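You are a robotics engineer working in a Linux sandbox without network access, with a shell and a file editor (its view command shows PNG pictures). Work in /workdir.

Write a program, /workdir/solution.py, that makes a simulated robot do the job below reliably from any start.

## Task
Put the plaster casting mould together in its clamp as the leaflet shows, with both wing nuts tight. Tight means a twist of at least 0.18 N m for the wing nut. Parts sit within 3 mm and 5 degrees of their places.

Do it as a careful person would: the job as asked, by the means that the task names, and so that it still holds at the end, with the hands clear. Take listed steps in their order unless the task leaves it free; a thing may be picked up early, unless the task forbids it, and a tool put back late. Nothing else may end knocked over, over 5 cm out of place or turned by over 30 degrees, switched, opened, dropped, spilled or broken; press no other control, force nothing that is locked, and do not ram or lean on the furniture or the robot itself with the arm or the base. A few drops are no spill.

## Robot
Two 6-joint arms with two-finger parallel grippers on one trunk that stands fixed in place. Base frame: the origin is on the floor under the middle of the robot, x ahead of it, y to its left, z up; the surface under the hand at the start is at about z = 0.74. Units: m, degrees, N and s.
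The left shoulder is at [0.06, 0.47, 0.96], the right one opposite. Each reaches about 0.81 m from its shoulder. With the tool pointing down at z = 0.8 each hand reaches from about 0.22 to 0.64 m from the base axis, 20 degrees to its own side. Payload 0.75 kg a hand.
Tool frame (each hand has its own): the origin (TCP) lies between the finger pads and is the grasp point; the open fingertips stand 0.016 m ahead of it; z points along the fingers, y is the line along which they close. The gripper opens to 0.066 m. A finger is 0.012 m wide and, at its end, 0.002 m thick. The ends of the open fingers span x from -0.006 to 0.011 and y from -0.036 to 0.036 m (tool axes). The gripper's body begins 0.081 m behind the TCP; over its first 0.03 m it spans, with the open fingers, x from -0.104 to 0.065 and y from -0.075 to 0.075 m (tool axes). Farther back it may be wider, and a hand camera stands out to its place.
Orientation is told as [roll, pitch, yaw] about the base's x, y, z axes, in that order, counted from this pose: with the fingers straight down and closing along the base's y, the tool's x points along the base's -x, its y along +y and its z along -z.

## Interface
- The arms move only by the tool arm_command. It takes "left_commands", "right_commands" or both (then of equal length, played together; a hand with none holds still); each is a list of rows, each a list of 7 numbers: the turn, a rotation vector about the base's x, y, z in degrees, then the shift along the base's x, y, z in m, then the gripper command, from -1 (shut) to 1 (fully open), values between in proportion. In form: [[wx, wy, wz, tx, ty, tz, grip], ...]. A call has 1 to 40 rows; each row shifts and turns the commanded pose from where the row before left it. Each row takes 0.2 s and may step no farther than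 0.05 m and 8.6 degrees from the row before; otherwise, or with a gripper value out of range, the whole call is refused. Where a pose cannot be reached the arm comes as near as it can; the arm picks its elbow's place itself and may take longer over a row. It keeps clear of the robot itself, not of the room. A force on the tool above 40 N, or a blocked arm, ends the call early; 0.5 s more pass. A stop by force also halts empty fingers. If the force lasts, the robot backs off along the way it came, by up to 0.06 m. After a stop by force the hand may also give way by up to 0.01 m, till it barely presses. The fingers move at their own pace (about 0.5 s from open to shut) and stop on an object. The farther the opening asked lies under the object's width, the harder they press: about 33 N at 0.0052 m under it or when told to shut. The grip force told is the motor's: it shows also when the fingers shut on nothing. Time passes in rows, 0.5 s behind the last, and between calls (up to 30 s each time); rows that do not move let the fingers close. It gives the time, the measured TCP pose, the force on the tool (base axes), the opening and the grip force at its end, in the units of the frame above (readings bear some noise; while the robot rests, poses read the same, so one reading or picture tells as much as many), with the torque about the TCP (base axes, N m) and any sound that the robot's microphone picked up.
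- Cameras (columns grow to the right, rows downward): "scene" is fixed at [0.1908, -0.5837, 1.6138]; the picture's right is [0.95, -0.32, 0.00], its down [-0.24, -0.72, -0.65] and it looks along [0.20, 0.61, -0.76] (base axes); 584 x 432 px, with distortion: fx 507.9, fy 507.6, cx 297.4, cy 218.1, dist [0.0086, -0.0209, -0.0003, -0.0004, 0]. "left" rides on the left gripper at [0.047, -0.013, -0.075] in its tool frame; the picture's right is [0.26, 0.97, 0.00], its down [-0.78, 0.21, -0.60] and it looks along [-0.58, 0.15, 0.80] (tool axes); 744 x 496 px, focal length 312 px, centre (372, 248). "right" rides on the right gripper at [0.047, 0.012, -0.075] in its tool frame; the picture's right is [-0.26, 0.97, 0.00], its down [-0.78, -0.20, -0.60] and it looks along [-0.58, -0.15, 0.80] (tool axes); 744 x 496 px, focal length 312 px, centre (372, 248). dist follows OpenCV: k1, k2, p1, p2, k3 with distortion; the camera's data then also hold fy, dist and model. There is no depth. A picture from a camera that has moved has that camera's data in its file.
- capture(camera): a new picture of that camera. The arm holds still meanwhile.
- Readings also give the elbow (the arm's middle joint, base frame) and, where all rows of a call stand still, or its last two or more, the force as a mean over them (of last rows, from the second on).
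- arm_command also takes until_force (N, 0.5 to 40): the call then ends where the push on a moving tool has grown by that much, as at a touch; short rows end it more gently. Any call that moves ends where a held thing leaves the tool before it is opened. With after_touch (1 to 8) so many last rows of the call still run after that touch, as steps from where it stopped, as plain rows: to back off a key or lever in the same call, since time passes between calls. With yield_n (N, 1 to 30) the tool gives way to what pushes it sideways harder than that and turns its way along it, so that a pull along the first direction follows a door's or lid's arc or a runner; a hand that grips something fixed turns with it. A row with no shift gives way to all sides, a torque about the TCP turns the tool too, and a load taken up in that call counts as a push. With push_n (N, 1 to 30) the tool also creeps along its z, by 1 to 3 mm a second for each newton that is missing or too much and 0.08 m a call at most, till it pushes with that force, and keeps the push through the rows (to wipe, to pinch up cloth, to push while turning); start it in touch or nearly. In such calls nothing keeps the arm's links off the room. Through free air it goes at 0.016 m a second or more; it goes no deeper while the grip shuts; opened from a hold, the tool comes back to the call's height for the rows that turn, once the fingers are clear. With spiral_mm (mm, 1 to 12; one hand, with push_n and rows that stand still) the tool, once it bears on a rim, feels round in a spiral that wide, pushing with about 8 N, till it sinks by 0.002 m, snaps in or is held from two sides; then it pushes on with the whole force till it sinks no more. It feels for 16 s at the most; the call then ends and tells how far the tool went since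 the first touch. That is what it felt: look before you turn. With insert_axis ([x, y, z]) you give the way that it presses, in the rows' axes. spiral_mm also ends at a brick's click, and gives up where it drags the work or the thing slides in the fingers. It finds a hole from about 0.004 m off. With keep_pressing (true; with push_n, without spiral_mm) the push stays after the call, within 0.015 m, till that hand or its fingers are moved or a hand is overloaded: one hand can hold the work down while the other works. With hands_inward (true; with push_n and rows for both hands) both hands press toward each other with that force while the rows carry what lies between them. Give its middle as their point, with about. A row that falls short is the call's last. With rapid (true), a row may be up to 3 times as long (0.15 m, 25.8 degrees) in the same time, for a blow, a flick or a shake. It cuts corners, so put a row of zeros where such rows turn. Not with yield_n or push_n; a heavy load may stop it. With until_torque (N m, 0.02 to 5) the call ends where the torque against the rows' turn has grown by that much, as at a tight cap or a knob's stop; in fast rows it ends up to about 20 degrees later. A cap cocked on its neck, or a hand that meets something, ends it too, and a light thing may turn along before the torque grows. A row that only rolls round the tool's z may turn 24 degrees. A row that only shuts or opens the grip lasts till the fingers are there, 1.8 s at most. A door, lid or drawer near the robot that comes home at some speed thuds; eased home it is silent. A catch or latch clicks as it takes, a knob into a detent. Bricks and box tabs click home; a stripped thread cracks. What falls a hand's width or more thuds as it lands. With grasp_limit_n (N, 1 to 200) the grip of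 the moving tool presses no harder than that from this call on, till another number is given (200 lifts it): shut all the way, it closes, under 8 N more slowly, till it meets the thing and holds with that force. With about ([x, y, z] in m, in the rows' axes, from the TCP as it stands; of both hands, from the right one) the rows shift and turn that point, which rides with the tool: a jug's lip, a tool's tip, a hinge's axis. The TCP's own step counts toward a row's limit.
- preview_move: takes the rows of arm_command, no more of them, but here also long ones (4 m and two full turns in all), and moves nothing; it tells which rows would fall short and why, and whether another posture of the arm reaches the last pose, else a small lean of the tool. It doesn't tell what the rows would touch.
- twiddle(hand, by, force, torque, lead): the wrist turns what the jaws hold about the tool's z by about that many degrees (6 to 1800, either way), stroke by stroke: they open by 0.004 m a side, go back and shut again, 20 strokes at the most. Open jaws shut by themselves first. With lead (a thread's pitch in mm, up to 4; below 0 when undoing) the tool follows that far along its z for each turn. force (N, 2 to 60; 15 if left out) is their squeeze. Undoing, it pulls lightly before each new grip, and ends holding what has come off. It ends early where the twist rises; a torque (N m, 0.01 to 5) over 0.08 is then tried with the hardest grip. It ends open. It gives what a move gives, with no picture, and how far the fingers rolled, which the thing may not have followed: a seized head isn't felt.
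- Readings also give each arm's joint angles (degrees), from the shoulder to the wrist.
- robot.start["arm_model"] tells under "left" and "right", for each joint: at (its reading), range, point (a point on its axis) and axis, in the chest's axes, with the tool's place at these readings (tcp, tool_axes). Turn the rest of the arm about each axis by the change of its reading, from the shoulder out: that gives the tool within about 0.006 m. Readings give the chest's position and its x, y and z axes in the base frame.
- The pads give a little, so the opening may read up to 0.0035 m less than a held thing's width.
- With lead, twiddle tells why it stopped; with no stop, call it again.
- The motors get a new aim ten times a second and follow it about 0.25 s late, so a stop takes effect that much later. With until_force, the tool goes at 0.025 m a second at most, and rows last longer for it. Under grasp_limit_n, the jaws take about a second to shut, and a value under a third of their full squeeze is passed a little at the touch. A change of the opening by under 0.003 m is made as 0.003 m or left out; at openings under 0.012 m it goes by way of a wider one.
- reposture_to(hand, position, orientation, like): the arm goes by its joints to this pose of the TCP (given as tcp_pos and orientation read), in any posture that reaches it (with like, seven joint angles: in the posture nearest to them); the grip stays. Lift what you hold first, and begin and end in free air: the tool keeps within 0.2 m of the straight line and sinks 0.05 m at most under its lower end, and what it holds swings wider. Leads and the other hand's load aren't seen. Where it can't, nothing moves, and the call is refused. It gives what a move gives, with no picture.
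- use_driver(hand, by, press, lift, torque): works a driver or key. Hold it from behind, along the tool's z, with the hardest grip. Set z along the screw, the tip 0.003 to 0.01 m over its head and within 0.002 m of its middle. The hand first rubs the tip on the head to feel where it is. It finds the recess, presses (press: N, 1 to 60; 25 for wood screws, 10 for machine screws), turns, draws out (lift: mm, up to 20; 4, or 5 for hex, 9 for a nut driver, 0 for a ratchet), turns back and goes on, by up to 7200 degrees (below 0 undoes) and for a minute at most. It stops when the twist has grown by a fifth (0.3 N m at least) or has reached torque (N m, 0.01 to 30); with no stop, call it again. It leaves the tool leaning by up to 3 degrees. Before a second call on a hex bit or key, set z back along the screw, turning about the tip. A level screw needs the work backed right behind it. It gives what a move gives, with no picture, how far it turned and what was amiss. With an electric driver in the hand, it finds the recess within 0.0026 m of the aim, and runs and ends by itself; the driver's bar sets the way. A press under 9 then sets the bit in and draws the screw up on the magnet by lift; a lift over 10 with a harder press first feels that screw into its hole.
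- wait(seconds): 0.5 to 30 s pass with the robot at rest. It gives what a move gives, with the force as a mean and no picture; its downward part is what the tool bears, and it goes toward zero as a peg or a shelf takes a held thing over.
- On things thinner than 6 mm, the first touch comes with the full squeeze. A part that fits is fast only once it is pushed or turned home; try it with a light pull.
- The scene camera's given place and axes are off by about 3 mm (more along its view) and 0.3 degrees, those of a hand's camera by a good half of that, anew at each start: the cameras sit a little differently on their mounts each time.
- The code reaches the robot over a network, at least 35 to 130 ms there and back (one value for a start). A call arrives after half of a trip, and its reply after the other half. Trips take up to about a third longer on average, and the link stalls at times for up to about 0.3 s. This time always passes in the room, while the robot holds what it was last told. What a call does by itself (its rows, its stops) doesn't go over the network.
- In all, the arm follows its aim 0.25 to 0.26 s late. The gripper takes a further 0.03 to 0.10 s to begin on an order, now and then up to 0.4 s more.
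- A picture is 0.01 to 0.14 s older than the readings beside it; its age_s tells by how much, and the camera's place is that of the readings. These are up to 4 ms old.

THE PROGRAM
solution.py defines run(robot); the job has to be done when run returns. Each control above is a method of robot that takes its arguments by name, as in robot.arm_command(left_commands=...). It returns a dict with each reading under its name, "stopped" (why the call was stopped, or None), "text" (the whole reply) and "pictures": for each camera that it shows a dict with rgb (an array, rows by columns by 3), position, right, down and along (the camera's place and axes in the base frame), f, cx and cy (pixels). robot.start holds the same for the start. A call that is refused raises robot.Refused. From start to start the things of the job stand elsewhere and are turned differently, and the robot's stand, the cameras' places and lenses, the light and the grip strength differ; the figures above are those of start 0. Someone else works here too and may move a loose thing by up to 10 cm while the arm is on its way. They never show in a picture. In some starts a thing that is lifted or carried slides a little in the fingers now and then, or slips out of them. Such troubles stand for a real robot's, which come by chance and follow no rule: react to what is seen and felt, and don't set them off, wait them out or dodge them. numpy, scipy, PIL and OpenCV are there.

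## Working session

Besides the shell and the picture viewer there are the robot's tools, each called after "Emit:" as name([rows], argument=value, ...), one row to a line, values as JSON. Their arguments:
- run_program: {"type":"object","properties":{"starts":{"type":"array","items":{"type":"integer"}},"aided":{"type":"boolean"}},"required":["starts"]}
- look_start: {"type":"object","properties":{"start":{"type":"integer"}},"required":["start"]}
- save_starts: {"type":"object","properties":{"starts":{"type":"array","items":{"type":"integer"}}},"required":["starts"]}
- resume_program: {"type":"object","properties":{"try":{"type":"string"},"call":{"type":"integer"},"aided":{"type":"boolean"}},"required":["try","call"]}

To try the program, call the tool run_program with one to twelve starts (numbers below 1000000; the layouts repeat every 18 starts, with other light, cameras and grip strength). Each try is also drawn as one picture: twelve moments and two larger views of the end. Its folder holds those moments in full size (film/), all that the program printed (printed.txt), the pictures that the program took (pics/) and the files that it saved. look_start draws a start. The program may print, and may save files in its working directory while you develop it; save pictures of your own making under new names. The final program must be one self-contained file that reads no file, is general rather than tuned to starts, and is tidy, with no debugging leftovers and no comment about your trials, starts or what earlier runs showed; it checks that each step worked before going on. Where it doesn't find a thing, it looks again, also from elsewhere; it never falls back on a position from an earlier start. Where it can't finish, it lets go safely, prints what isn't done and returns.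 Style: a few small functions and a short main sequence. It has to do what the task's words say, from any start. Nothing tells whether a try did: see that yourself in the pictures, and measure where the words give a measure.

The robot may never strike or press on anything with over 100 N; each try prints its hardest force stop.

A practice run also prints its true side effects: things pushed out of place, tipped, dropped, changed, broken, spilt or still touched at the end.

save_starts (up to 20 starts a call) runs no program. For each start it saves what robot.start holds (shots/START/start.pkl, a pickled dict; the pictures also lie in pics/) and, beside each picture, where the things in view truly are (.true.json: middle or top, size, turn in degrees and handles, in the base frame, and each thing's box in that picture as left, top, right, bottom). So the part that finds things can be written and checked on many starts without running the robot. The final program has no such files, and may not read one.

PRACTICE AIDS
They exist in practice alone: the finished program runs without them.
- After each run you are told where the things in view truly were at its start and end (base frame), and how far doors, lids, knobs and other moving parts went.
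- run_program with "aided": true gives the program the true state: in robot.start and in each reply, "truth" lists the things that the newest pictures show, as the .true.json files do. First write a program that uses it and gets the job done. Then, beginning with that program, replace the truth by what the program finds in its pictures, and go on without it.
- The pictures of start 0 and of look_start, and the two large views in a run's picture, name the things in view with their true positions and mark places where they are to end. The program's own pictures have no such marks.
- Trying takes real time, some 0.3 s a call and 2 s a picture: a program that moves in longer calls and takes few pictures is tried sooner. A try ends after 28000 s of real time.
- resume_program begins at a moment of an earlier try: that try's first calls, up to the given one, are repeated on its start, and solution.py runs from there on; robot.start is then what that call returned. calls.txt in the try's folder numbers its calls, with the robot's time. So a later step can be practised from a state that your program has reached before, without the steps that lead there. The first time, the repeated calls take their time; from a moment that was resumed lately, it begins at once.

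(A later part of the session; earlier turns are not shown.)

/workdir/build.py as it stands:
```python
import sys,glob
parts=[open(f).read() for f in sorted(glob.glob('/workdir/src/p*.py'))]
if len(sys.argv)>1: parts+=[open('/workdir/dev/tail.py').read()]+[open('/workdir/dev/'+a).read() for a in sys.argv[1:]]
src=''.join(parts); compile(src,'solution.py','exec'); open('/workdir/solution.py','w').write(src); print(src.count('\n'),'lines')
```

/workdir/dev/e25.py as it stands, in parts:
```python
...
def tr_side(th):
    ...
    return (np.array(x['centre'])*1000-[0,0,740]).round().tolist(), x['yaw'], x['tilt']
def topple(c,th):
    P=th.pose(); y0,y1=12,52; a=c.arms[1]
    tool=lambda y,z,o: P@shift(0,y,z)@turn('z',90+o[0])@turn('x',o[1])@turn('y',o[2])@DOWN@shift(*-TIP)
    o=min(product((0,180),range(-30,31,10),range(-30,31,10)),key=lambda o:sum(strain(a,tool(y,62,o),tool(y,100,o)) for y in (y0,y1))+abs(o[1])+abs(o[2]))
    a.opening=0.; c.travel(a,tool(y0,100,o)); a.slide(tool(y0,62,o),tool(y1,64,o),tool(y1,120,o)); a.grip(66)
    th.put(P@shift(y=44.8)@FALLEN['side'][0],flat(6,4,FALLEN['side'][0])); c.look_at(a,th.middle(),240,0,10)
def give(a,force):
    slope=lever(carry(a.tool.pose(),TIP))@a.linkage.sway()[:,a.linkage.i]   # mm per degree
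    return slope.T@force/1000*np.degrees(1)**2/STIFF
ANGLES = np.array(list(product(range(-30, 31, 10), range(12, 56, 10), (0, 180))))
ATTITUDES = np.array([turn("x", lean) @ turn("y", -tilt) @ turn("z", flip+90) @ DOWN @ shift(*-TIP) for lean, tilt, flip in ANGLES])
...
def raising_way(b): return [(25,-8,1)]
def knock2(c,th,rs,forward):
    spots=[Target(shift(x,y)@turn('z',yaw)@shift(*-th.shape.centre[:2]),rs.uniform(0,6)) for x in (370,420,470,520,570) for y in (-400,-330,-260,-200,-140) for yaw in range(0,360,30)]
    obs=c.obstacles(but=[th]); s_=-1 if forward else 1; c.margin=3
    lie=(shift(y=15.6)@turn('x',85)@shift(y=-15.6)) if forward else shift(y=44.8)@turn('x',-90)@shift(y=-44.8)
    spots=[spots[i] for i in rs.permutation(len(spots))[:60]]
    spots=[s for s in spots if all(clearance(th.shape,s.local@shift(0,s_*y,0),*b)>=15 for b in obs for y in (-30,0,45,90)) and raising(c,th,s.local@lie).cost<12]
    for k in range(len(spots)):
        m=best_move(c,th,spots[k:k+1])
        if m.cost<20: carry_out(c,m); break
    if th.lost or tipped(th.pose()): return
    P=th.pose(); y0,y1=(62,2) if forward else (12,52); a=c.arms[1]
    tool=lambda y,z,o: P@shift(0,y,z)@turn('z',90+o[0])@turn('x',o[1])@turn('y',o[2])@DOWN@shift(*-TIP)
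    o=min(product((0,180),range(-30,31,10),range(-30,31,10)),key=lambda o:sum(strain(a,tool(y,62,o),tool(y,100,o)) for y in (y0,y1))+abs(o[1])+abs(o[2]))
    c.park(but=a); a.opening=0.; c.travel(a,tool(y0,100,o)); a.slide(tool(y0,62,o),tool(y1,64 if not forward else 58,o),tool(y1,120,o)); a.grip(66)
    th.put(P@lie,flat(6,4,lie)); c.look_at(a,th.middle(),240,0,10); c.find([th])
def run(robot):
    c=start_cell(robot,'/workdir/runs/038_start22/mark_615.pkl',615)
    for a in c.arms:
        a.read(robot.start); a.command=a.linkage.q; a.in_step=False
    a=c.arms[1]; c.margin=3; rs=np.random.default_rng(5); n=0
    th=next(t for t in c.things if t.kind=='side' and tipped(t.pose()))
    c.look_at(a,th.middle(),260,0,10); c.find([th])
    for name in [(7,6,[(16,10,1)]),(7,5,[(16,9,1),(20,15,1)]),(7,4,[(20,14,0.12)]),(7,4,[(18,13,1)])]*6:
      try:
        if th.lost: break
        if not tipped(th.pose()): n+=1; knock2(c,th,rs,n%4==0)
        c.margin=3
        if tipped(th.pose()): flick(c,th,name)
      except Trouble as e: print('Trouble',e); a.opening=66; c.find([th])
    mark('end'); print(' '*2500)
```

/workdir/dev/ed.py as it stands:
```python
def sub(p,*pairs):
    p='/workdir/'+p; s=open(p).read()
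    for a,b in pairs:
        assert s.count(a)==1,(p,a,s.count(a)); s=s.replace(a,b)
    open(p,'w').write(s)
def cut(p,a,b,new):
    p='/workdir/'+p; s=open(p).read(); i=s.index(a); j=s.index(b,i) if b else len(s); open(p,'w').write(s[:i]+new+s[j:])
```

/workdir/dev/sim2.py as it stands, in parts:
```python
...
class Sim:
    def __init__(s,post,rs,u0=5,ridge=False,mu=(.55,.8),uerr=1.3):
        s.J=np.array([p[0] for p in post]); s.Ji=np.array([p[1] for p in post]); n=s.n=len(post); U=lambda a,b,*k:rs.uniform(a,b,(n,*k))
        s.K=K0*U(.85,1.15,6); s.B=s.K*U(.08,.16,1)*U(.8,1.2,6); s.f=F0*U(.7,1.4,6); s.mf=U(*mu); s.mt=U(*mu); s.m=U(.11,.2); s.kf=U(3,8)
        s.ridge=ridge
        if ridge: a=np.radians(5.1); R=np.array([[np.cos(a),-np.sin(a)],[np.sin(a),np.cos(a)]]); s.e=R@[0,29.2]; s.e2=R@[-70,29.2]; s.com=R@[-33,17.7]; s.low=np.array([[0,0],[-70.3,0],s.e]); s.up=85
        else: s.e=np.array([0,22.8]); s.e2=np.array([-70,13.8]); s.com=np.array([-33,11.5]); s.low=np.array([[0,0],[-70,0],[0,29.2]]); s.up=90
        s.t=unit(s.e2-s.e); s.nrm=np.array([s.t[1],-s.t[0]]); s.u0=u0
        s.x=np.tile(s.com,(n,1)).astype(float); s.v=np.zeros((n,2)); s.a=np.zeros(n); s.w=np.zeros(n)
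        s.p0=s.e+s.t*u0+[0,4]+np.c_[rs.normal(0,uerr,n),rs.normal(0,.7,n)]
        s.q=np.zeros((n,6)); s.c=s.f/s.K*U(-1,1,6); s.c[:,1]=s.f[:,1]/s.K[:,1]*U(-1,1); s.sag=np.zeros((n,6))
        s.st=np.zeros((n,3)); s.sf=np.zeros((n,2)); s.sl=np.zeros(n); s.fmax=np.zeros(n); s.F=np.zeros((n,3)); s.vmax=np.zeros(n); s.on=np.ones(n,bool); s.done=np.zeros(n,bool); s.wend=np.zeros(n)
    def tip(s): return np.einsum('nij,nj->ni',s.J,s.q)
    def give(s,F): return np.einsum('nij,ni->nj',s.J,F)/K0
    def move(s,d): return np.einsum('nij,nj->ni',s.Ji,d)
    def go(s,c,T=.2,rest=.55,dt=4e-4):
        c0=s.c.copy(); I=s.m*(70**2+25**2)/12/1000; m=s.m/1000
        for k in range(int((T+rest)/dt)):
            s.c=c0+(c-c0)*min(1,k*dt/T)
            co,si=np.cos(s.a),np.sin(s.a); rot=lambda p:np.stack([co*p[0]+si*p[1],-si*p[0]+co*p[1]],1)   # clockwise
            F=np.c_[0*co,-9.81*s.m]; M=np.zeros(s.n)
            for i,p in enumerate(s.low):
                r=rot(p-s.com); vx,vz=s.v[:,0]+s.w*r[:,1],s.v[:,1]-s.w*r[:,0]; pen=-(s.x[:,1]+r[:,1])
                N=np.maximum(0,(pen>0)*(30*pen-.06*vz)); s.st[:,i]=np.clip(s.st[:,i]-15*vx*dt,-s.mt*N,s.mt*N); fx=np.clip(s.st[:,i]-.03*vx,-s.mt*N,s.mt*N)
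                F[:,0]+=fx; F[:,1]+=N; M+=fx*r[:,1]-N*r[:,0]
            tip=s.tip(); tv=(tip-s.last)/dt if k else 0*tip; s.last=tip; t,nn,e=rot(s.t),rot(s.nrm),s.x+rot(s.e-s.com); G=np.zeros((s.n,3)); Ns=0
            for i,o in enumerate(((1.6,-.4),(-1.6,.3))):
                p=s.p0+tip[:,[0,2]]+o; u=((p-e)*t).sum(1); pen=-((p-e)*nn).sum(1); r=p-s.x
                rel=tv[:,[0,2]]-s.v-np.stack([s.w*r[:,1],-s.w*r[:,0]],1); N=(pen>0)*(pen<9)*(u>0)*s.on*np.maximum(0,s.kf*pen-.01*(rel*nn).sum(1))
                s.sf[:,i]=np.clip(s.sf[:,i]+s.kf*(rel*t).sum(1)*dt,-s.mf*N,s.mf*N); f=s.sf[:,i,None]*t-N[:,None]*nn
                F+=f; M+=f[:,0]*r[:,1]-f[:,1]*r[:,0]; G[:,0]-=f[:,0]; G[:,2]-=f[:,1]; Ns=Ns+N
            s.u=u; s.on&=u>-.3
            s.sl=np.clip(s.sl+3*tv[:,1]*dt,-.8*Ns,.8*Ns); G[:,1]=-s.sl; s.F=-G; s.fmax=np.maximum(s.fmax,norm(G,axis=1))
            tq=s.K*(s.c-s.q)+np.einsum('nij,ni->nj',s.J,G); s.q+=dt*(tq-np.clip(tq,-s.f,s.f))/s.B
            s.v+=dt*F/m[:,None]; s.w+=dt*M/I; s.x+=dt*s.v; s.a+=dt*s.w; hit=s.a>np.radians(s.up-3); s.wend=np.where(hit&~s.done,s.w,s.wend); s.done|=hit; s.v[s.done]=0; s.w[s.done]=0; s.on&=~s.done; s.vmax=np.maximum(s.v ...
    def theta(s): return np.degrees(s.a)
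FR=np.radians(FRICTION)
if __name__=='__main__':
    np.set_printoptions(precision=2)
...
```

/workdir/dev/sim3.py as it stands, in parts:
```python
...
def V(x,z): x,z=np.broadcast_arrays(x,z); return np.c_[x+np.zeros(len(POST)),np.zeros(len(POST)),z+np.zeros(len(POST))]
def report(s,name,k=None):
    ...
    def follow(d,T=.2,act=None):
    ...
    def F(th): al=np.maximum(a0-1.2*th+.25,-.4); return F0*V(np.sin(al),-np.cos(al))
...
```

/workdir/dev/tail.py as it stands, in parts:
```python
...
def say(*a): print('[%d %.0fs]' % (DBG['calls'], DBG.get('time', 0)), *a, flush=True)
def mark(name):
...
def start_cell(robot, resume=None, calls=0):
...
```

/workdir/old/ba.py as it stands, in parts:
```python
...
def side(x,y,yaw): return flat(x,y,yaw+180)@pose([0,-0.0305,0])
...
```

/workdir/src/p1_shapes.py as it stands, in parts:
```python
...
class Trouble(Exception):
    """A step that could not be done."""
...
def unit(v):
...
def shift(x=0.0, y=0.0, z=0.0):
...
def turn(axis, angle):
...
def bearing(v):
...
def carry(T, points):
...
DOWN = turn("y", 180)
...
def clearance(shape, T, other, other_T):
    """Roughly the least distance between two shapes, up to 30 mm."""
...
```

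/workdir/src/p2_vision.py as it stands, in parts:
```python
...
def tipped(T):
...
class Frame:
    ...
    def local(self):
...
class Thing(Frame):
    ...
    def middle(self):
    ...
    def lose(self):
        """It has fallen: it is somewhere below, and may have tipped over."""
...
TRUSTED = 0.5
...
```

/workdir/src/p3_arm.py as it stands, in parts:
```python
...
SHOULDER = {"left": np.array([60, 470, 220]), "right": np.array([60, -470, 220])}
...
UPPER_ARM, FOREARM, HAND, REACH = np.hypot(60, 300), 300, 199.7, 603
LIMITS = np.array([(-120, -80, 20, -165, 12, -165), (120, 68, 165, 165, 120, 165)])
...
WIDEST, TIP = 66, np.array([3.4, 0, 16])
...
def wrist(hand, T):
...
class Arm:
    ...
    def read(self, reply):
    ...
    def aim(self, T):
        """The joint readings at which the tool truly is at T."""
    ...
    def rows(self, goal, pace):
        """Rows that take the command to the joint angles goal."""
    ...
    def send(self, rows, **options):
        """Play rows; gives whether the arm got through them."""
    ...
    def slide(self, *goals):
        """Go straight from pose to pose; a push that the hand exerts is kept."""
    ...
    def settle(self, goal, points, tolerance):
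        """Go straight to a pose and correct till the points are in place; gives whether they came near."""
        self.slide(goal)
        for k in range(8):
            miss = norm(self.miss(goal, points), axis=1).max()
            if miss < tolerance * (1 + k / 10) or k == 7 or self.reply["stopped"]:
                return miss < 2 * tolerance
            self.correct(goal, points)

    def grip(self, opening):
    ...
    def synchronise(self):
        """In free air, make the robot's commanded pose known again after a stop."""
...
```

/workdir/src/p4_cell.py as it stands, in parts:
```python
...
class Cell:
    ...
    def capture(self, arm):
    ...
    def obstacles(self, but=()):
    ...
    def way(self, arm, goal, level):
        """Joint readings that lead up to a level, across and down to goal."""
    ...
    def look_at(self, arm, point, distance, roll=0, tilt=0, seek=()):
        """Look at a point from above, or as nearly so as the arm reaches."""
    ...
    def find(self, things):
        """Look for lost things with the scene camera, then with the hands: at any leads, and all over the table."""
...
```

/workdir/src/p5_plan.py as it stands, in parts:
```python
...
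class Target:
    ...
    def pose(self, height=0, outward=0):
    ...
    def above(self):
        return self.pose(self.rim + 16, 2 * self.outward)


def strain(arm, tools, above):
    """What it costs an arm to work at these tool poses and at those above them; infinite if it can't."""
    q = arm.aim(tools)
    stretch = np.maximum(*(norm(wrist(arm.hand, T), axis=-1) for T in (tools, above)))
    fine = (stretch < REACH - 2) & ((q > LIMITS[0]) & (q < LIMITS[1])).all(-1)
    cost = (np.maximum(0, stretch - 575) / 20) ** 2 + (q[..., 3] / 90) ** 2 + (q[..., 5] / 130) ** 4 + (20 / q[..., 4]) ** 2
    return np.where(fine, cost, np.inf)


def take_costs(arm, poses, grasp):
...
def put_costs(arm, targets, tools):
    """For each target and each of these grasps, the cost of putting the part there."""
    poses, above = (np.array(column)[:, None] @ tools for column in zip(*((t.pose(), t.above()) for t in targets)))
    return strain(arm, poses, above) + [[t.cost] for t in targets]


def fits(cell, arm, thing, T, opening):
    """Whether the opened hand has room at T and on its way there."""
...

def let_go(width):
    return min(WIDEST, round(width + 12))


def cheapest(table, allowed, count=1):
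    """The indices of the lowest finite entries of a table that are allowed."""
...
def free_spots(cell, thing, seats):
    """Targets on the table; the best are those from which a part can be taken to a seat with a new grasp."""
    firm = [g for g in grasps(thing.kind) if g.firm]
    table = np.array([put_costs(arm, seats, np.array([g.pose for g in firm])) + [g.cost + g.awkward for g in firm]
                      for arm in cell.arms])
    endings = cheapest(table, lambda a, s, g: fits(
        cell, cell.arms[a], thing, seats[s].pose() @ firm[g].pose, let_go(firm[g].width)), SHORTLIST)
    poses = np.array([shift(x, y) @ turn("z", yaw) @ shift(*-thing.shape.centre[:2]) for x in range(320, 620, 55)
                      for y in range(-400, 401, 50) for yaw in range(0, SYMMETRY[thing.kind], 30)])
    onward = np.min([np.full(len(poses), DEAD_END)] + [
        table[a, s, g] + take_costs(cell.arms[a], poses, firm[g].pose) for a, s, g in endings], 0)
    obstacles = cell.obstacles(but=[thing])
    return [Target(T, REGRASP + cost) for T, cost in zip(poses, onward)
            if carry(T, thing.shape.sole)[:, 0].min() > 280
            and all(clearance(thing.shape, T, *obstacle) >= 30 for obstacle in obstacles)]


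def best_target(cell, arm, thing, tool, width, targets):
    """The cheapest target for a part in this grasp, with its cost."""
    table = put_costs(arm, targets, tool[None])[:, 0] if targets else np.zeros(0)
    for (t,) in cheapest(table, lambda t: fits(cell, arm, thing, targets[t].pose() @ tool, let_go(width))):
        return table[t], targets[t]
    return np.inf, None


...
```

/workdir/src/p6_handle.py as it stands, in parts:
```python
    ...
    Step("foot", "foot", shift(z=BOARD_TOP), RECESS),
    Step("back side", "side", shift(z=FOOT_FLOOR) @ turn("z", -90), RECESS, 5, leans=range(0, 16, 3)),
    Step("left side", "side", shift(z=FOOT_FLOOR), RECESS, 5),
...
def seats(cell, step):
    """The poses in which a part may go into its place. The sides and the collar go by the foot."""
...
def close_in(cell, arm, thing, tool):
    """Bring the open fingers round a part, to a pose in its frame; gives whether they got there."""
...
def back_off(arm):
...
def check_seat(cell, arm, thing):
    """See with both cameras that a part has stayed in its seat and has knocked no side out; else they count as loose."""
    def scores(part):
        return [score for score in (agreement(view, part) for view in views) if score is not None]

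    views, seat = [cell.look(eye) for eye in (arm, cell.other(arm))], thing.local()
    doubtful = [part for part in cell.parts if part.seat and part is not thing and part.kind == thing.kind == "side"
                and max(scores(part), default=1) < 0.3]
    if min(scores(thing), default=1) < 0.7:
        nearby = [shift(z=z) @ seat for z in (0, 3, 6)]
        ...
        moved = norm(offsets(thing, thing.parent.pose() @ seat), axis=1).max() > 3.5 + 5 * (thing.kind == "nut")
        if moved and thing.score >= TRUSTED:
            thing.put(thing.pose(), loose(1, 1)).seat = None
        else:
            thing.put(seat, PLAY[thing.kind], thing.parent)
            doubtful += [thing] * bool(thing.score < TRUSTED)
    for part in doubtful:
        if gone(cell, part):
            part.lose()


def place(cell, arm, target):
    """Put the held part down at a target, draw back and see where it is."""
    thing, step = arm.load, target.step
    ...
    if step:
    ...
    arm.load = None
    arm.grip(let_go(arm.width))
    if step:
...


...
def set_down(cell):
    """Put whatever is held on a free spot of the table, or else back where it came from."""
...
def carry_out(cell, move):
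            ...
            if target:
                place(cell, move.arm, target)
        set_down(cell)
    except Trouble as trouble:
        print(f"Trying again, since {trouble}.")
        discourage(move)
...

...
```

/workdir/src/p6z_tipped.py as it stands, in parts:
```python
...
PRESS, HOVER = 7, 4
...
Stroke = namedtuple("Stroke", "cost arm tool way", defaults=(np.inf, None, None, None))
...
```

```bash
cd /workdir/dev; cat > /tmp/x.py <<'E'
from ed import *
sub('src/p5_plan.py',
('''        return self.pose(self.rim + 16, 2 * self.outward)
''','''        return self.pose(self.rim + 16, 2 * self.outward)

    def opening(self, width):
        """How far the fingers open to let go here; a part that leans needs room to right itself."""
        return min(WIDEST, round(width + 12 + 2 * np.degrees(np.arccos(min(1, self.local[2, 2])))))
'''),
('''def let_go(width):
    return min(WIDEST, round(width + 12))


''',''),
("seats[s].pose() @ firm[g].pose, let_go(firm[g].width))","seats[s].pose() @ firm[g].pose, seats[s].opening(firm[g].width))"),
("targets[t].pose() @ tool, let_go(width))","targets[t].pose() @ tool, targets[t].opening(width))"),
('''def strain(arm, tools, above):
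    """What it costs an arm to work at these tool poses and at those above them; infinite if it can't."""
    q = arm.aim(tools)
    stretch = np.maximum(*(norm(wrist(arm.hand, T), axis=-1) for T in (tools, above)))
    fine = (stretch < REACH - 2) & ((q > LIMITS[0]) & (q < LIMITS[1])).all(-1)
    cost = (np.maximum(0, stretch - 575) / 20) ** 2 + (q[..., 3] / 90) ** 2 + (q[..., 5] / 130) ** 4 + (20 / q[..., 4]) ** 2
''','''def strain(arm, tools, above, wary=1):
    """What it costs an arm to work at these tool poses and at those above them; infinite if it can't."""
    q = arm.aim(tools)
    stretch = np.maximum(*(norm(wrist(arm.hand, T), axis=-1) for T in (tools, above)))
    fine = (stretch < REACH - 2) & ((q > LIMITS[0]) & (q < LIMITS[1])).all(-1)
    cost = wary * (np.maximum(0, stretch - 575) / 20) ** 2 + (q[..., 3] / 90) ** 2 + (q[..., 5] / 130) ** 4 + (20 / q[..., 4]) ** 2
'''),
('''    """For each target and each of these grasps, the cost of putting the part there."""''','''    """For each target and each of these grasps, the cost of putting the part there; it may turn a little in the hand."""'''),
("return strain(arm, poses, above) + [[t.cost] for t in targets]","return strain(arm, poses, above, wary=3) + [[t.cost] for t in targets]"),
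)
sub('src/p6_handle.py',
("arm.grip(let_go(arm.width))","arm.grip(target.opening(arm.width))"),
("leans=range(0, 16, 3)","leans=range(0, 13, 3)"),
('''        if moved and thing.score >= TRUSTED:
''','''        if moved and thing.score >= TRUSTED and min(scores(thing)) > 0.4:
'''),
("doubtful += [thing] * bool(thing.score < TRUSTED)","doubtful += [thing] * bool(moved or thing.score < TRUSTED)"),
('''                place(cell, move.arm, target)
        set_down(cell)
    except''','''                place(cell, move.arm, target)
        if move.arm.load:
            raise Trouble(f"the {move.thing.kind} has turned too far in the hand")
    except'''),
)
sub('src/p3_arm.py',
('''        self.slide(goal)
        for k in range(8):
            miss = norm(self.miss(goal, points), axis=1).max()
            if miss < tolerance * (1 + k / 10) or k == 7 or self.reply["stopped"]:
''','''        sag = self.command - self.linkage.q
        self.slide(goal)
        for k in range(8):
            miss = norm(self.miss(goal, points), axis=1).max()
            blocked = self.reply["stopped"] or np.abs(self.command - self.linkage.q - sag).max() > 2.8
            if miss < tolerance * (1 + k / 10) or k == 7 or blocked:
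'''))
E
PYTHONPATH=.:$PYTHONPATH python /tmp/x.py; grep -n "let_go" ../src/*.py; (python t7.py 0 1 2 3 4 5 6 7 8 > /tmp/t7a.txt &  python t7.py 9 10 11 12 13 14 15 16 17 > /tmp/t7b.txt; wait); cat /tmp/t7a.txt /tmp/t7b.txt
```

```text
0 [490.  -2.] f l 2 t20 | s r 5 t30/l5 | s* r 4 t5 | s l 1 t15 | s* r 7 t25/l5 | s r 1 t15 | s* l 12 t20/l-20 | s r 1 t15 | c l 2 t25 | b l 2 t30 | n* r 3 t5 | n l 0 t10 | n r 1 t10 24s
1 [580.  50.] f l 3 t35 | s l 13 t30/l-5 L12 | s* r 4 t5 | s l 1 t25 | s* r 11 t0 | s l 9 t40/l5 | s* r 6 t20 | s l 3 t25/l5 | c l 2 t30 | b l 8 t40 | n l 1 t20 | n r 3 t35 15s
2 [488.  -1.] f l 1 t20 | s r 5 t30/l5 | s* r 4 t0 | s l 1 t15 | s r 2 t10 | s* l 6 t35 | s l 1 t15 | c l 1 t15 | b l 2 t30 | n* r 3 t0 | n l 0 t10 | n r 1 t15 15s
3 [537. -56.] f* l 5 t5 | f r 3 t35 | s r 6 t30/l5 L3 | s r 3 t35 | s r 1 t15 | s* r 5 t30 | s r 1 t15 | c* l 5 t5 | c r 2 t30 | b* l 14 t40/s16 | b r 2 t30 | n r 4 t35 | n r 5 t25/hub 12s
4 [535. 252.] EARLY nut l 11 t40/l5 | f l 0 t5 | s l 1 t15 | s l 2 t15 | s* r 3 t5 | s l 0 t0 | s* r 4 t20 | s l 0 t5 | c l 0 t5 | b* l 11 t5/l-5/hub | b l 0 t5 | n l 0 t5 | n l 0 t5 8s
5 [487.   1.] f l 1 t20 | s r 4 t35/l-5 | s l 1 t15 | s r 1 t15 | s r 1 t15 | c l 2 t15 | b l 2 t30 | n* r 3 t5 | n l 0 t10 | n r 0 t10 5s
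6 [482.  -4.] f l 2 t20 | s r 4 t35 | s* r 4 t5 | s l 1 t15 | s r 1 t10 | s* r 12 t55/s-10/l5 | s r 1 t15 | c l 1 t15 | b* l 13 t40/s16 | b l 2 t30 | n l 0 t10 | n r 0 t10 10s
7 [585.  92.] f l 2 t25 | s* r 12 t5 | s l 9 t30/l-5 L9 | s* r 4 t0 | s l 1 t20 | s l 4 t40 | s* r 4 t5 | s l 1 t20 | c l 1 t20 | b* l 13 t40/s-12 | b l 5 t35 | n l 1 t15 | n l 6 t40 20s
8 [525. -42.] f r 1 t20 | s r 6 t30/l5 L3 | s r 4 t35 | s r 2 t15 | s* r 10 t25/l15 | s r 1 t15 | c l 3 t35 | b* l 6 t15 | b r 2 t30 | n r 4 t35 | n r 1 t10 9s
9 [ 481. -101.] f r 0 t5 | s r 1 t15 | s r 1 t10 | s r 0 t5 | s r 1 t10 | c l 5 t40 | b l 9 t40 | n r 1 t20 | n r 0 t5 7s
10 [487. 106.] EARLY side l 7 t45 | EARLY nut l 9 t20/l-15 | f l 0 t0 | s l 1 t15 | s l 2 t0 | s* r 3 t5 | s l 0 t10 | s* r 4 t10 | s l 0 t5 | c l 0 t5 | b l 0 t5 | n l 0 t5 | n r 2 t25 11s
11 [487.   4.] EARLY side r 16 t55/s-20/hi | f l 1 t20 | s r 5 t30/l5 | s l 1 t15 | s r 1 t15 | s r 1 t15 | c l 1 t15 | b l 2 t30 | n* r 3 t5 | n l 0 t10 | n r 1 t10 13s
12 [541. -47.] f r 3 t35 | s r 7 t30/l5 L6 | s r 5 t35/l-5 | s r 2 t15 | s* r 10 t20/l-15 | s r 1 t20 | c* l 5 t5 | c r 2 t30 | b* l 6 t15 | b r 3 t30 | n l 1 t25 | n r 1 t10 15s
13 [485. 103.] f l 0 t0 | s l 1 t15 | s* r 3 t5 | s l 0 t5 | s* r 3 t0 | s l 0 t10 | s* r 6 t35 | s l 0 t5 | c l 0 t5 | b l 1 t25 | n* r 3 t5 | n l 0 t5 | n r 1 t25 13s
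14 [497. 149.] f l 0 t5 | s* r 3 t5 | s l 0 t10 | s* r 3 t5 | s l 0 t5 | s* r 3 t15 | s l 0 t5 | s* l 15 t20/s10/l20 | s l 0 t5 | c l 0 t5 | b l 0 t5 | n l 0 t5 | n l 1 t15 14s
15 [535. 100.] EARLY side l 11 t55/s10 | f l 1 t10 | s l 3 t30 | s* r 3 t5 | s l 0 t5 | s* r 4 t5 | s l 1 t25 | s* r 3 t5 | s l 1 t15 | c l 0 t5 | b l 1 t20 | n l 4 t35/l-5 | n r 3 t35 10s
16 [489. 151.] f l 0 t5 | s l 0 t5 | s* r 3 t5 | s l 0 t5 | s* r 3 t5 | s l 0 t0 | s* r 8 t50 | s l 0 t5 | c l 0 t5 | b l 0 t5 | n* r 4 t20 | n l 0 t5 | n r 7 t35/hub 12s
17 [538.  48.] f l 1 t20 | s l 8 t30/l-5 L6 | s* r 3 t0 | s l 1 t15 | s r 5 t35/l-5 | s* r 5 t25 | s l 1 t15 | c l 1 t15 | b l 3 t30 | n l 1 t25 | n r 2 t25 13s
```

```bash
cd /workdir/dev; python - <<'E'
s=open('sim2.py').read()
s=s.replace("def go(s,c,T=.2,rest=.55,dt=4e-4):","def go(s,c,T=.2,rest=.55,dt=4e-4,jaw=None,T0=0):")
s=s.replace("s.c=c0+(c-c0)*min(1,k*dt/T)","s.c=c0+(c-c0)*np.clip((k*dt-T0)/T,0,1)\n            if jaw: s.jaw=jaw[0]*min(jaw[1],k*dt*jaw[2])")
s=s.replace("tip=s.tip(); tv=","tip=s.tip()+s.jaw; tv=")
s=s.replace("enumerate(((1.6,-.4),(-1.6,.3)))","enumerate(s.corners)")
s=s.replace("s.ridge=ridge\n","s.ridge=ridge; s.jaw=np.zeros((n,3)); s.corners=((1.6,-.4),(-1.6,.3))\n")
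open('sim2.py','w').write(s)
E
cat > sim4.py <<'E'
from sim3 import *
def jawpolicy(Fv=8,u0=5,lam=15,travel=33,Fh=0,down=0,fwd=0,T0=0,T=.4,ridge=False,mu=(.55,.8),speed=66,uerr=1.3):
    s=Sim(POST,np.random.default_rng(2),u0,ridge,mu,uerr); s.corners=((.8,-.2),(-.8,.2)); n=s.n; head=np.sign(s.c)
    d=s.move(V(0,-4))+s.give(V(Fh,-Fv)); h=np.where(np.abs(d)>np.radians(.08),np.sign(d),head); s.go(s.c+d+FR*(h-head),.4,.4)
    s.N0=-s.F[:,2]; l=np.radians(lam)
    s.go(s.c+s.move(V(fwd,-down)),T,.9-T,jaw=(V(np.cos(l),-np.sin(l)),travel,speed),T0=T0)
    return s
if __name__=='__main__':
    for a in sys.argv[1:]:
        s=eval('jawpolicy(%s)'%a); report(s,a); print('    N0',np.percentile(s.N0,[5,50,95]).round(),'theta fail',np.percentile(s.theta()[~s.done],[10,50,90]).round() if (~s.done).any() else '')
E
time (python sim4.py "" "Fv=12" "Fv=12,lam=20" "Fv=12,down=6,T0=.2" & python sim4.py "Fv=16" "Fv=12,Fh=3" "Fv=12,u0=6,down=8,T0=.25,T=.2" "Fv=12,ridge=True"; wait)
```

```text
 ok out/tan/in [np.float64(0.75), np.float64(0.86), np.float64(0.84)] off 0.16 stuck 0.01 fmax [20. 28. 38.] v [570. 701.] w [ 5. 16.] 
Fv=16 ok out/tan/in [np.float64(1.0), np.float64(0.93), np.float64(0.98)] off 0.01 stuck 0.03 fmax [27. 37. 48.] v [587. 844.] w [10. 26.] 
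    N0 [ 4.  9. 15.] theta fail [0. 0. 0.]
Fv=12 ok out/tan/in [np.float64(0.95), np.float64(0.92), np.float64(0.95)] off 0.04 stuck 0.02 fmax [24. 32. 43.] v [558. 757.] w [ 7. 21.] 
    N0 [11. 16. 23.] theta fail [0. 1. 1.]
Fv=12,Fh=3 ok out/tan/in [np.float64(0.8), np.float64(0.82), np.float64(0.95)] off 0.14 stuck 0.00 fmax [21. 27. 35.] v [553. 674.] w [ 7. 18.] 
    N0 [ 7. 12. 19.] theta fail [0. 0. 1.]
Fv=12,lam=20 ok out/tan/in [np.float64(1.0), np.float64(0.9), np.float64(0.99)] off 0.01 stuck 0.05 fmax [27. 36. 49.] v [560. 910.] w [ 9. 26.] 
    N0 [ 6. 12. 19.] theta fail [0. 0. 0.]
Fv=12,u0=6,down=8,T0=.25,T=.2 ok out/tan/in [np.float64(1.0), np.float64(0.84), np.float64(1.0)] off 0.00 stuck 0.08 fmax [25. 38. 65.] v [ 592. 1013.] w [10. 29.] 
    N0 [ 7. 12. 19.] theta fail [0. 1. 1.]
Fv=12,down=6,T0=.2 ok out/tan/in [np.float64(0.98), np.float64(0.91), np.float64(0.97)] off 0.02 stuck 0.04 fmax [24. 34. 47.] v [556. 883.] w [ 8. 24.] 
    N0 [ 7. 12. 19.] theta fail [0. 1. 1.]
    N0 [ 7. 12. 19.] theta fail [1. 1. 1.]
Fv=12,ridge=True ok out/tan/in [np.float64(0.98), np.float64(0.91), np.float64(0.99)] off 0.01 stuck 0.04 fmax [26. 34. 47.] v [409. 618.] w [ 5. 17.] 
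    N0 [ 7. 12. 19.] theta fail [ 1. 75. 81.]
real	0m6.863s
user	0m13.499s
sys	0m0.044s
```

```bash
cd /workdir/dev; python - <<'E'
s=open('e25.py').read()
head=s[:s.index('def topple')]+s[s.index('def give'):s.index('ANGLES = ')]
knock=s[s.index('def knock2'):s.index('def run(')]
body='''
LAM=[15,66,5]
def raising(cell, side, T):
    lam,op,u0=LAM
    on_back, ahead = T[2, 1] < 0, -unit(T[:3, 2] * [1, 1, 0])
    edge = shift(y=44.8 if on_back else 15.6)
    standing = T @ edge @ turn("x", 90 if on_back else -85) @ inv(edge)
    if any(clearance(side.shape, standing, *obstacle) < 10 for obstacle in cell.obstacles(but=[side])): return Stroke()
    A=np.array(list(product(range(-40,41,10),(1,-1))))
    tools=shift(*carry(T, np.array([0, 22.8 if on_back else 44.8, u0])))@turn('z',bearing(-ahead))@turn('y',-lam)@np.array([turn('x',l)@turn('z',90*f)@DOWN@shift(*-(TIP+[0,-f*(op/2+1),0])) for l,f in A])
    table=np.array([take_costs(arm,tools,np.eye(4)) for arm in cell.arms])+(A[:,0]/20)**2
    for a,k in cheapest(table,lambda a,k:fits(cell,cell.arms[a],side,shift(z=3)@tools[k],op)): return Stroke(table[a,k],cell.arms[a],tools[k],A[k])
    return Stroke()
def flick(c,th,name):
    Fv,lam,op,u0=name; LAM[:]=lam,op,u0
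    b=raising(c,th,th.pose()); a=b.arm
    if not a: raise Trouble('no stroke')
    tool=inv(th.pose())@b.tool; a.opening=op
    close_in(c,a,th,inv(th.pose())@shift(z=HOVER)@b.tool); P=th.pose(); T=P@tool; ahead=-unit(P[:3,2]*[1,1,0]); up=np.array([0,0,1.])
    tip=lambda: (lambda t:np.array([-t[2],44.8-t[1]]))(carry(inv(P)@a.tool.pose(),TIP+[0,-b.way[1]*(a.width/2+1),0]))
    back=P[2,1]<0
    a.follow([a.aim(T)+give(a,-Fv*up)],0.1); t0=tip(); f=np.array(a.reply[a.hand+'_contact_force']); c.capture(a)
    a.grip(0); t2=tip(); c.capture(a); mid=tr_side(th)[2]
    a.send(a.rows(a.aim(shift(*(12*ahead+[0,0,12]))@a.tool.pose()),0.15)); back_off(a); a.synchronise(); a.opening=66
    th.lose(); c.look_at(a,th.middle()+20*ahead,240,0,10,seek=['side']); c.find([th])
    say('RESULT',name,'back' if back else 'ridge','dir %.0f'%((bearing(ahead)-bearing(P[:3,3]-SHOULDER[a.hand]))%360),'r %.0f'%norm((P[:3,3]-SHOULDER[a.hand])[:2]),b.way,t0,'F %.0f %.0f'%(-f@ahead,f[2]),t2,mid,'->', 'LOST' if th.lost else 'UP' if not tipped(th.pose()) else 'same' if (th.pose()[2,1]<0)==back else 'OVER')
'''
run='''
def run(robot):
    c=start_cell(robot,'/workdir/runs/038_start22/mark_615.pkl',615)
    for a in c.arms:
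        a.read(robot.start); a.command=a.linkage.q; a.in_step=False
    a=c.arms[1]; c.margin=3; rs=np.random.default_rng(5); n=0
    th=next(t for t in c.things if t.kind=='side' and tipped(t.pose()))
    c.look_at(a,th.middle(),260,0,10); c.find([th])
    for name in [(11,15,66,5),(11,19,58,5)]*7:
      try:
        if th.lost: break
        if not tipped(th.pose()): n+=1; knock2(c,th,rs,n%4==0)
        c.margin=3
        if tipped(th.pose()): flick(c,th,name)
      except Trouble as e: print('Trouble',e); a.opening=66; c.find([th])
    mark('end'); print(' '*2500)
'''
open('e26.py','w').write(head+body+knock+run)
E
cd ..; python build.py e26.py
```

```text
1849 lines
```

Emit:
resume_program(try="038_start22", call=615, aided=true)

```text
start 22: the program ran to its end; ended at 3043 s after 431 calls; force stops 0; side effects: none; picture: runs/051_start22/film.png
truly, at the start (base frame, m): mould foot middle [0.351, 0.371, 0.754], turned -149.0 degrees; mould side middle [0.571, -0.103, 0.775], turned 55.0 degrees; mould side middle [0.397, 0.222, 0.775], turned -6.0 degrees; mould side middle [0.486, 0.025, 0.775], turned 168.0 degrees; mould side middle [0.385, -0.091, 0.775], turned 62.0 degrees; pouring collar middle [0.39, 0.63, 0.751], turned -61.0 degrees; clamp bar middle [0.683, 0.358, 0.746], turned 83.0 degrees; wing nut middle [0.692, 0.111, 0.75], turned 162.0 degrees; wing nut middle [0.405, 0.107, 0.75], turned 135.0 degrees
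truly, at the end (base frame, m): mould foot middle [0.535, 0.249, 0.772], turned -180.0 degrees; mould side middle [0.571, -0.103, 0.775], turned 55.0 degrees; mould side middle [0.535, 0.279, 0.807], turned 180.0 degrees; mould side middle [0.565, 0.249, 0.807], turned 90.0 degrees; mould side middle [0.424, -0.334, 0.775], turned -102.0 degrees; pouring collar middle [0.39, 0.63, 0.751], turned -61.0 degrees; clamp bar middle [0.683, 0.358, 0.746], turned 83.0 degrees; wing nut middle [0.319, 0.002, 0.75], turned -148.0 degrees; wing nut middle [0.405, 0.107, 0.75], turned 135.0 degrees
```

```bash
cd /workdir; grep -E "RESULT|Trouble|STOP|TEXT|Trying" runs/051_start22/printed.txt | cut -c1-200
```

```text
[634 2203s] RESULT (11, 15, 66, 5) back dir 211 r 325 [10 -1] [-5.6 24.2] F -2 16 [27.2  9.8] 0 -> UP
Trying again, since the side is not where it was.
[662 2274s] RESULT (11, 19, 58, 5) back dir 213 r 326 [10 -1] [-5.2 23.8] F -2 12 [23.7 10.1] 3 -> UP
[725 2481s] RESULT (11, 15, 66, 5) back dir 23 r 506 [0 1] [-6.8 22.8] F -3 18 [23.5  0.6] 90 -> same
Trouble the side is not where it was
[748 2574s] RESULT (11, 15, 66, 5) back dir 26 r 500 [0 1] [-3.3 23.6] F -9 13 [24.4  0.7] 0 -> UP
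[787 2632s] RESULT (11, 19, 58, 5) back dir 3 r 452 [0 1] [-7.2 22.9] F 4 18 [17.6  0.5] 0 -> UP
[827 2691s] RESULT (11, 15, 66, 5) ridge dir 134 r 489 [0 1] [-5.4 -0.6] F -1 15 [29.4 22.2] 3 -> UP
[871 2751s] TEXT right hand out of reach, approached as far as the arm can: row 1 (row 1: joint 2 at its end (1 is at the shoulder); short by 0.007 m and 1.0 degrees)
[875 2760s] RESULT (11, 19, 58, 5) back dir 344 r 522 [-20   1] [-4.4 25.2] F -5 11 [19.6  4.4] 0 -> same
[886 2790s] RESULT (11, 15, 66, 5) back dir 327 r 510 [ 0 -1] [-6.2 22.3] F -8 19 [22.1 -0.1] 90 -> same
[904 2826s] RESULT (11, 19, 58, 5) back dir 318 r 502 [ 0 -1] [-4.9 22.3] F 2 15 [19.2 -0.1] 1 -> UP
[945 2882s] RESULT (11, 15, 66, 5) back dir 307 r 378 [ 0 -1] [-5.7 22.1] F -0 17 [23.3  4.3] 1 -> UP
[987 2943s] TEXT right hand out of reach, approached as far as the arm can: row 1 (row 1: joint 2 at its end (1 is at the shoulder); short by 0.004 m and 0.0 degrees)
[991 2949s] RESULT (11, 19, 58, 5) back dir 22 r 518 [10  1] [-6.9 23.5] F 8 13 [18.1  1.7] 0 -> same
[1005 2978s] RESULT (11, 15, 66, 5) back dir 50 r 499 [0 1] [-5.  23.6] F -2 17 [24.5  0.4] 1 -> UP
[1046 3043s] RESULT (11, 19, 58, 5) ridge dir 159 r 393 [-10   1] [-5.7 -1.2] F -2 14 [24.5 18.5] 0 -> UP
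```

```bash
cd /workdir/dev; (python sim4.py "Fv=11,lam=19,travel=29,u0=4.5" "Fv=11,lam=19,travel=29,u0=5.5" "Fv=11,lam=27,travel=21,u0=4.5" "Fv=11,lam=27,travel=21,u0=4.5,Fh=3" "Fv=11,lam=33,travel=17,u0=4.5,Fh=3" "Fv=11,lam=33,travel=17,u0=4.5,fwd=10" "Fv=11,lam=10,travel=33,u0=4.5,down=5,T0=.2" "Fv=11,lam=0,travel=33,u0=4.5,down=10,T0=.1" > /tmp/a.txt & python sim4.py "Fv=11,lam=19,travel=29,u0=4.5,mu=(.45,.6)" "Fv=11,lam=19,travel=29,u0=3.5,mu=(.45,.6)" "Fv=11,lam=19,travel=29,u0=4.5,Fh=2" "Fv=11,lam=19,travel=33,u0=4.5,ridge=True" "Fv=11,lam=27,travel=27,u0=4.5,ridge=True" "Fv=11,lam=33,travel=23,u0=4.5,ridge=True" "Fv=8,lam=19,travel=29,u0=4.5" "Fv=8,lam=27,travel=21,u0=4.5" > /tmp/b.txt; wait); cat /tmp/a.txt /tmp/b.txt | grep -v N0 | sed 's/np.float64//g'
```

```text
Fv=11,lam=19,travel=29,u0=4.5 ok out/tan/in [(0.95), (0.9), (0.96)] off 0.03 stuck 0.04 fmax [24. 33. 44.] v [525. 793.] w [ 8. 22.] 
Fv=11,lam=19,travel=29,u0=5.5 ok out/tan/in [(0.98), (0.84), (1.0)] off 0.01 stuck 0.07 fmax [26. 35. 49.] v [510. 764.] w [ 9. 22.] 
Fv=11,lam=27,travel=21,u0=4.5 ok out/tan/in [(0.95), (0.57), (0.94)] off 0.01 stuck 0.21 fmax [29. 37. 51.] v [407. 640.] w [ 7. 20.] 
Fv=11,lam=27,travel=21,u0=4.5,Fh=3 ok out/tan/in [(0.89), (0.9), (0.91)] off 0.08 stuck 0.00 fmax [25. 33. 41.] v [498. 668.] w [ 9. 23.] 
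Fv=11,lam=33,travel=17,u0=4.5,Fh=3 ok out/tan/in [(0.84), (0.8), (0.75)] off 0.07 stuck 0.09 fmax [28. 36. 46.] v [461. 694.] w [ 8. 22.] 
Fv=11,lam=33,travel=17,u0=4.5,fwd=10 ok out/tan/in [(0.98), (0.75), (0.97)] off 0.01 stuck 0.11 fmax [29. 39. 54.] v [470. 687.] w [ 9. 21.] 
Fv=11,lam=10,travel=33,u0=4.5,down=5,T0=.2 ok out/tan/in [(0.86), (0.88), (0.8)] off 0.14 stuck 0.00 fmax [18. 26. 37.] v [555. 654.] w [ 6. 15.] 
Fv=11,lam=0,travel=33,u0=4.5,down=10,T0=.1 ok out/tan/in [(0.75), (0.76), (0.74)] off 0.25 stuck 0.00 fmax [14. 19. 30.] v [568. 584.] w [ 5. 12.] 
Fv=11,lam=19,travel=29,u0=4.5,mu=(.45,.6) ok out/tan/in [(0.95), (0.9), (0.96)] off 0.03 stuck 0.04 fmax [24. 33. 44.] v [524. 779.] w [ 9. 23.] 
Fv=11,lam=19,travel=29,u0=3.5,mu=(.45,.6) ok out/tan/in [(0.95), (0.9), (0.87)] off 0.08 stuck 0.02 fmax [23. 30. 40.] v [520. 707.] w [ 8. 21.] 
Fv=11,lam=19,travel=29,u0=4.5,Fh=2 ok out/tan/in [(0.88), (0.88), (0.93)] off 0.10 stuck 0.00 fmax [22. 29. 37.] v [530. 658.] w [ 7. 19.] 
Fv=11,lam=19,travel=33,u0=4.5,ridge=True ok out/tan/in [(0.98), (0.9), (0.97)] off 0.01 stuck 0.05 fmax [27. 35. 50.] v [427. 693.] w [ 6. 19.] 
Fv=11,lam=27,travel=27,u0=4.5,ridge=True ok out/tan/in [(0.98), (0.57), (0.89)] off 0.01 stuck 0.22 fmax [32. 42. 58.] v [365. 660.] w [ 4. 20.] 
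Fv=11,lam=33,travel=23,u0=4.5,ridge=True ok out/tan/in [(0.93), (0.27), (0.2)] off 0.01 stuck 0.55 fmax [34. 44. 59.] v [301. 603.] w [ 0. 16.] 
Fv=8,lam=19,travel=29,u0=4.5 ok out/tan/in [(0.88), (0.88), (0.93)] off 0.08 stuck 0.03 fmax [22. 30. 41.] v [548. 705.] w [ 6. 19.] 
Fv=8,lam=27,travel=21,u0=4.5 ok out/tan/in [(0.89), (0.54), (0.93)] off 0.01 stuck 0.21 fmax [26. 34. 49.] v [365. 599.] w [ 3. 16.] 
```

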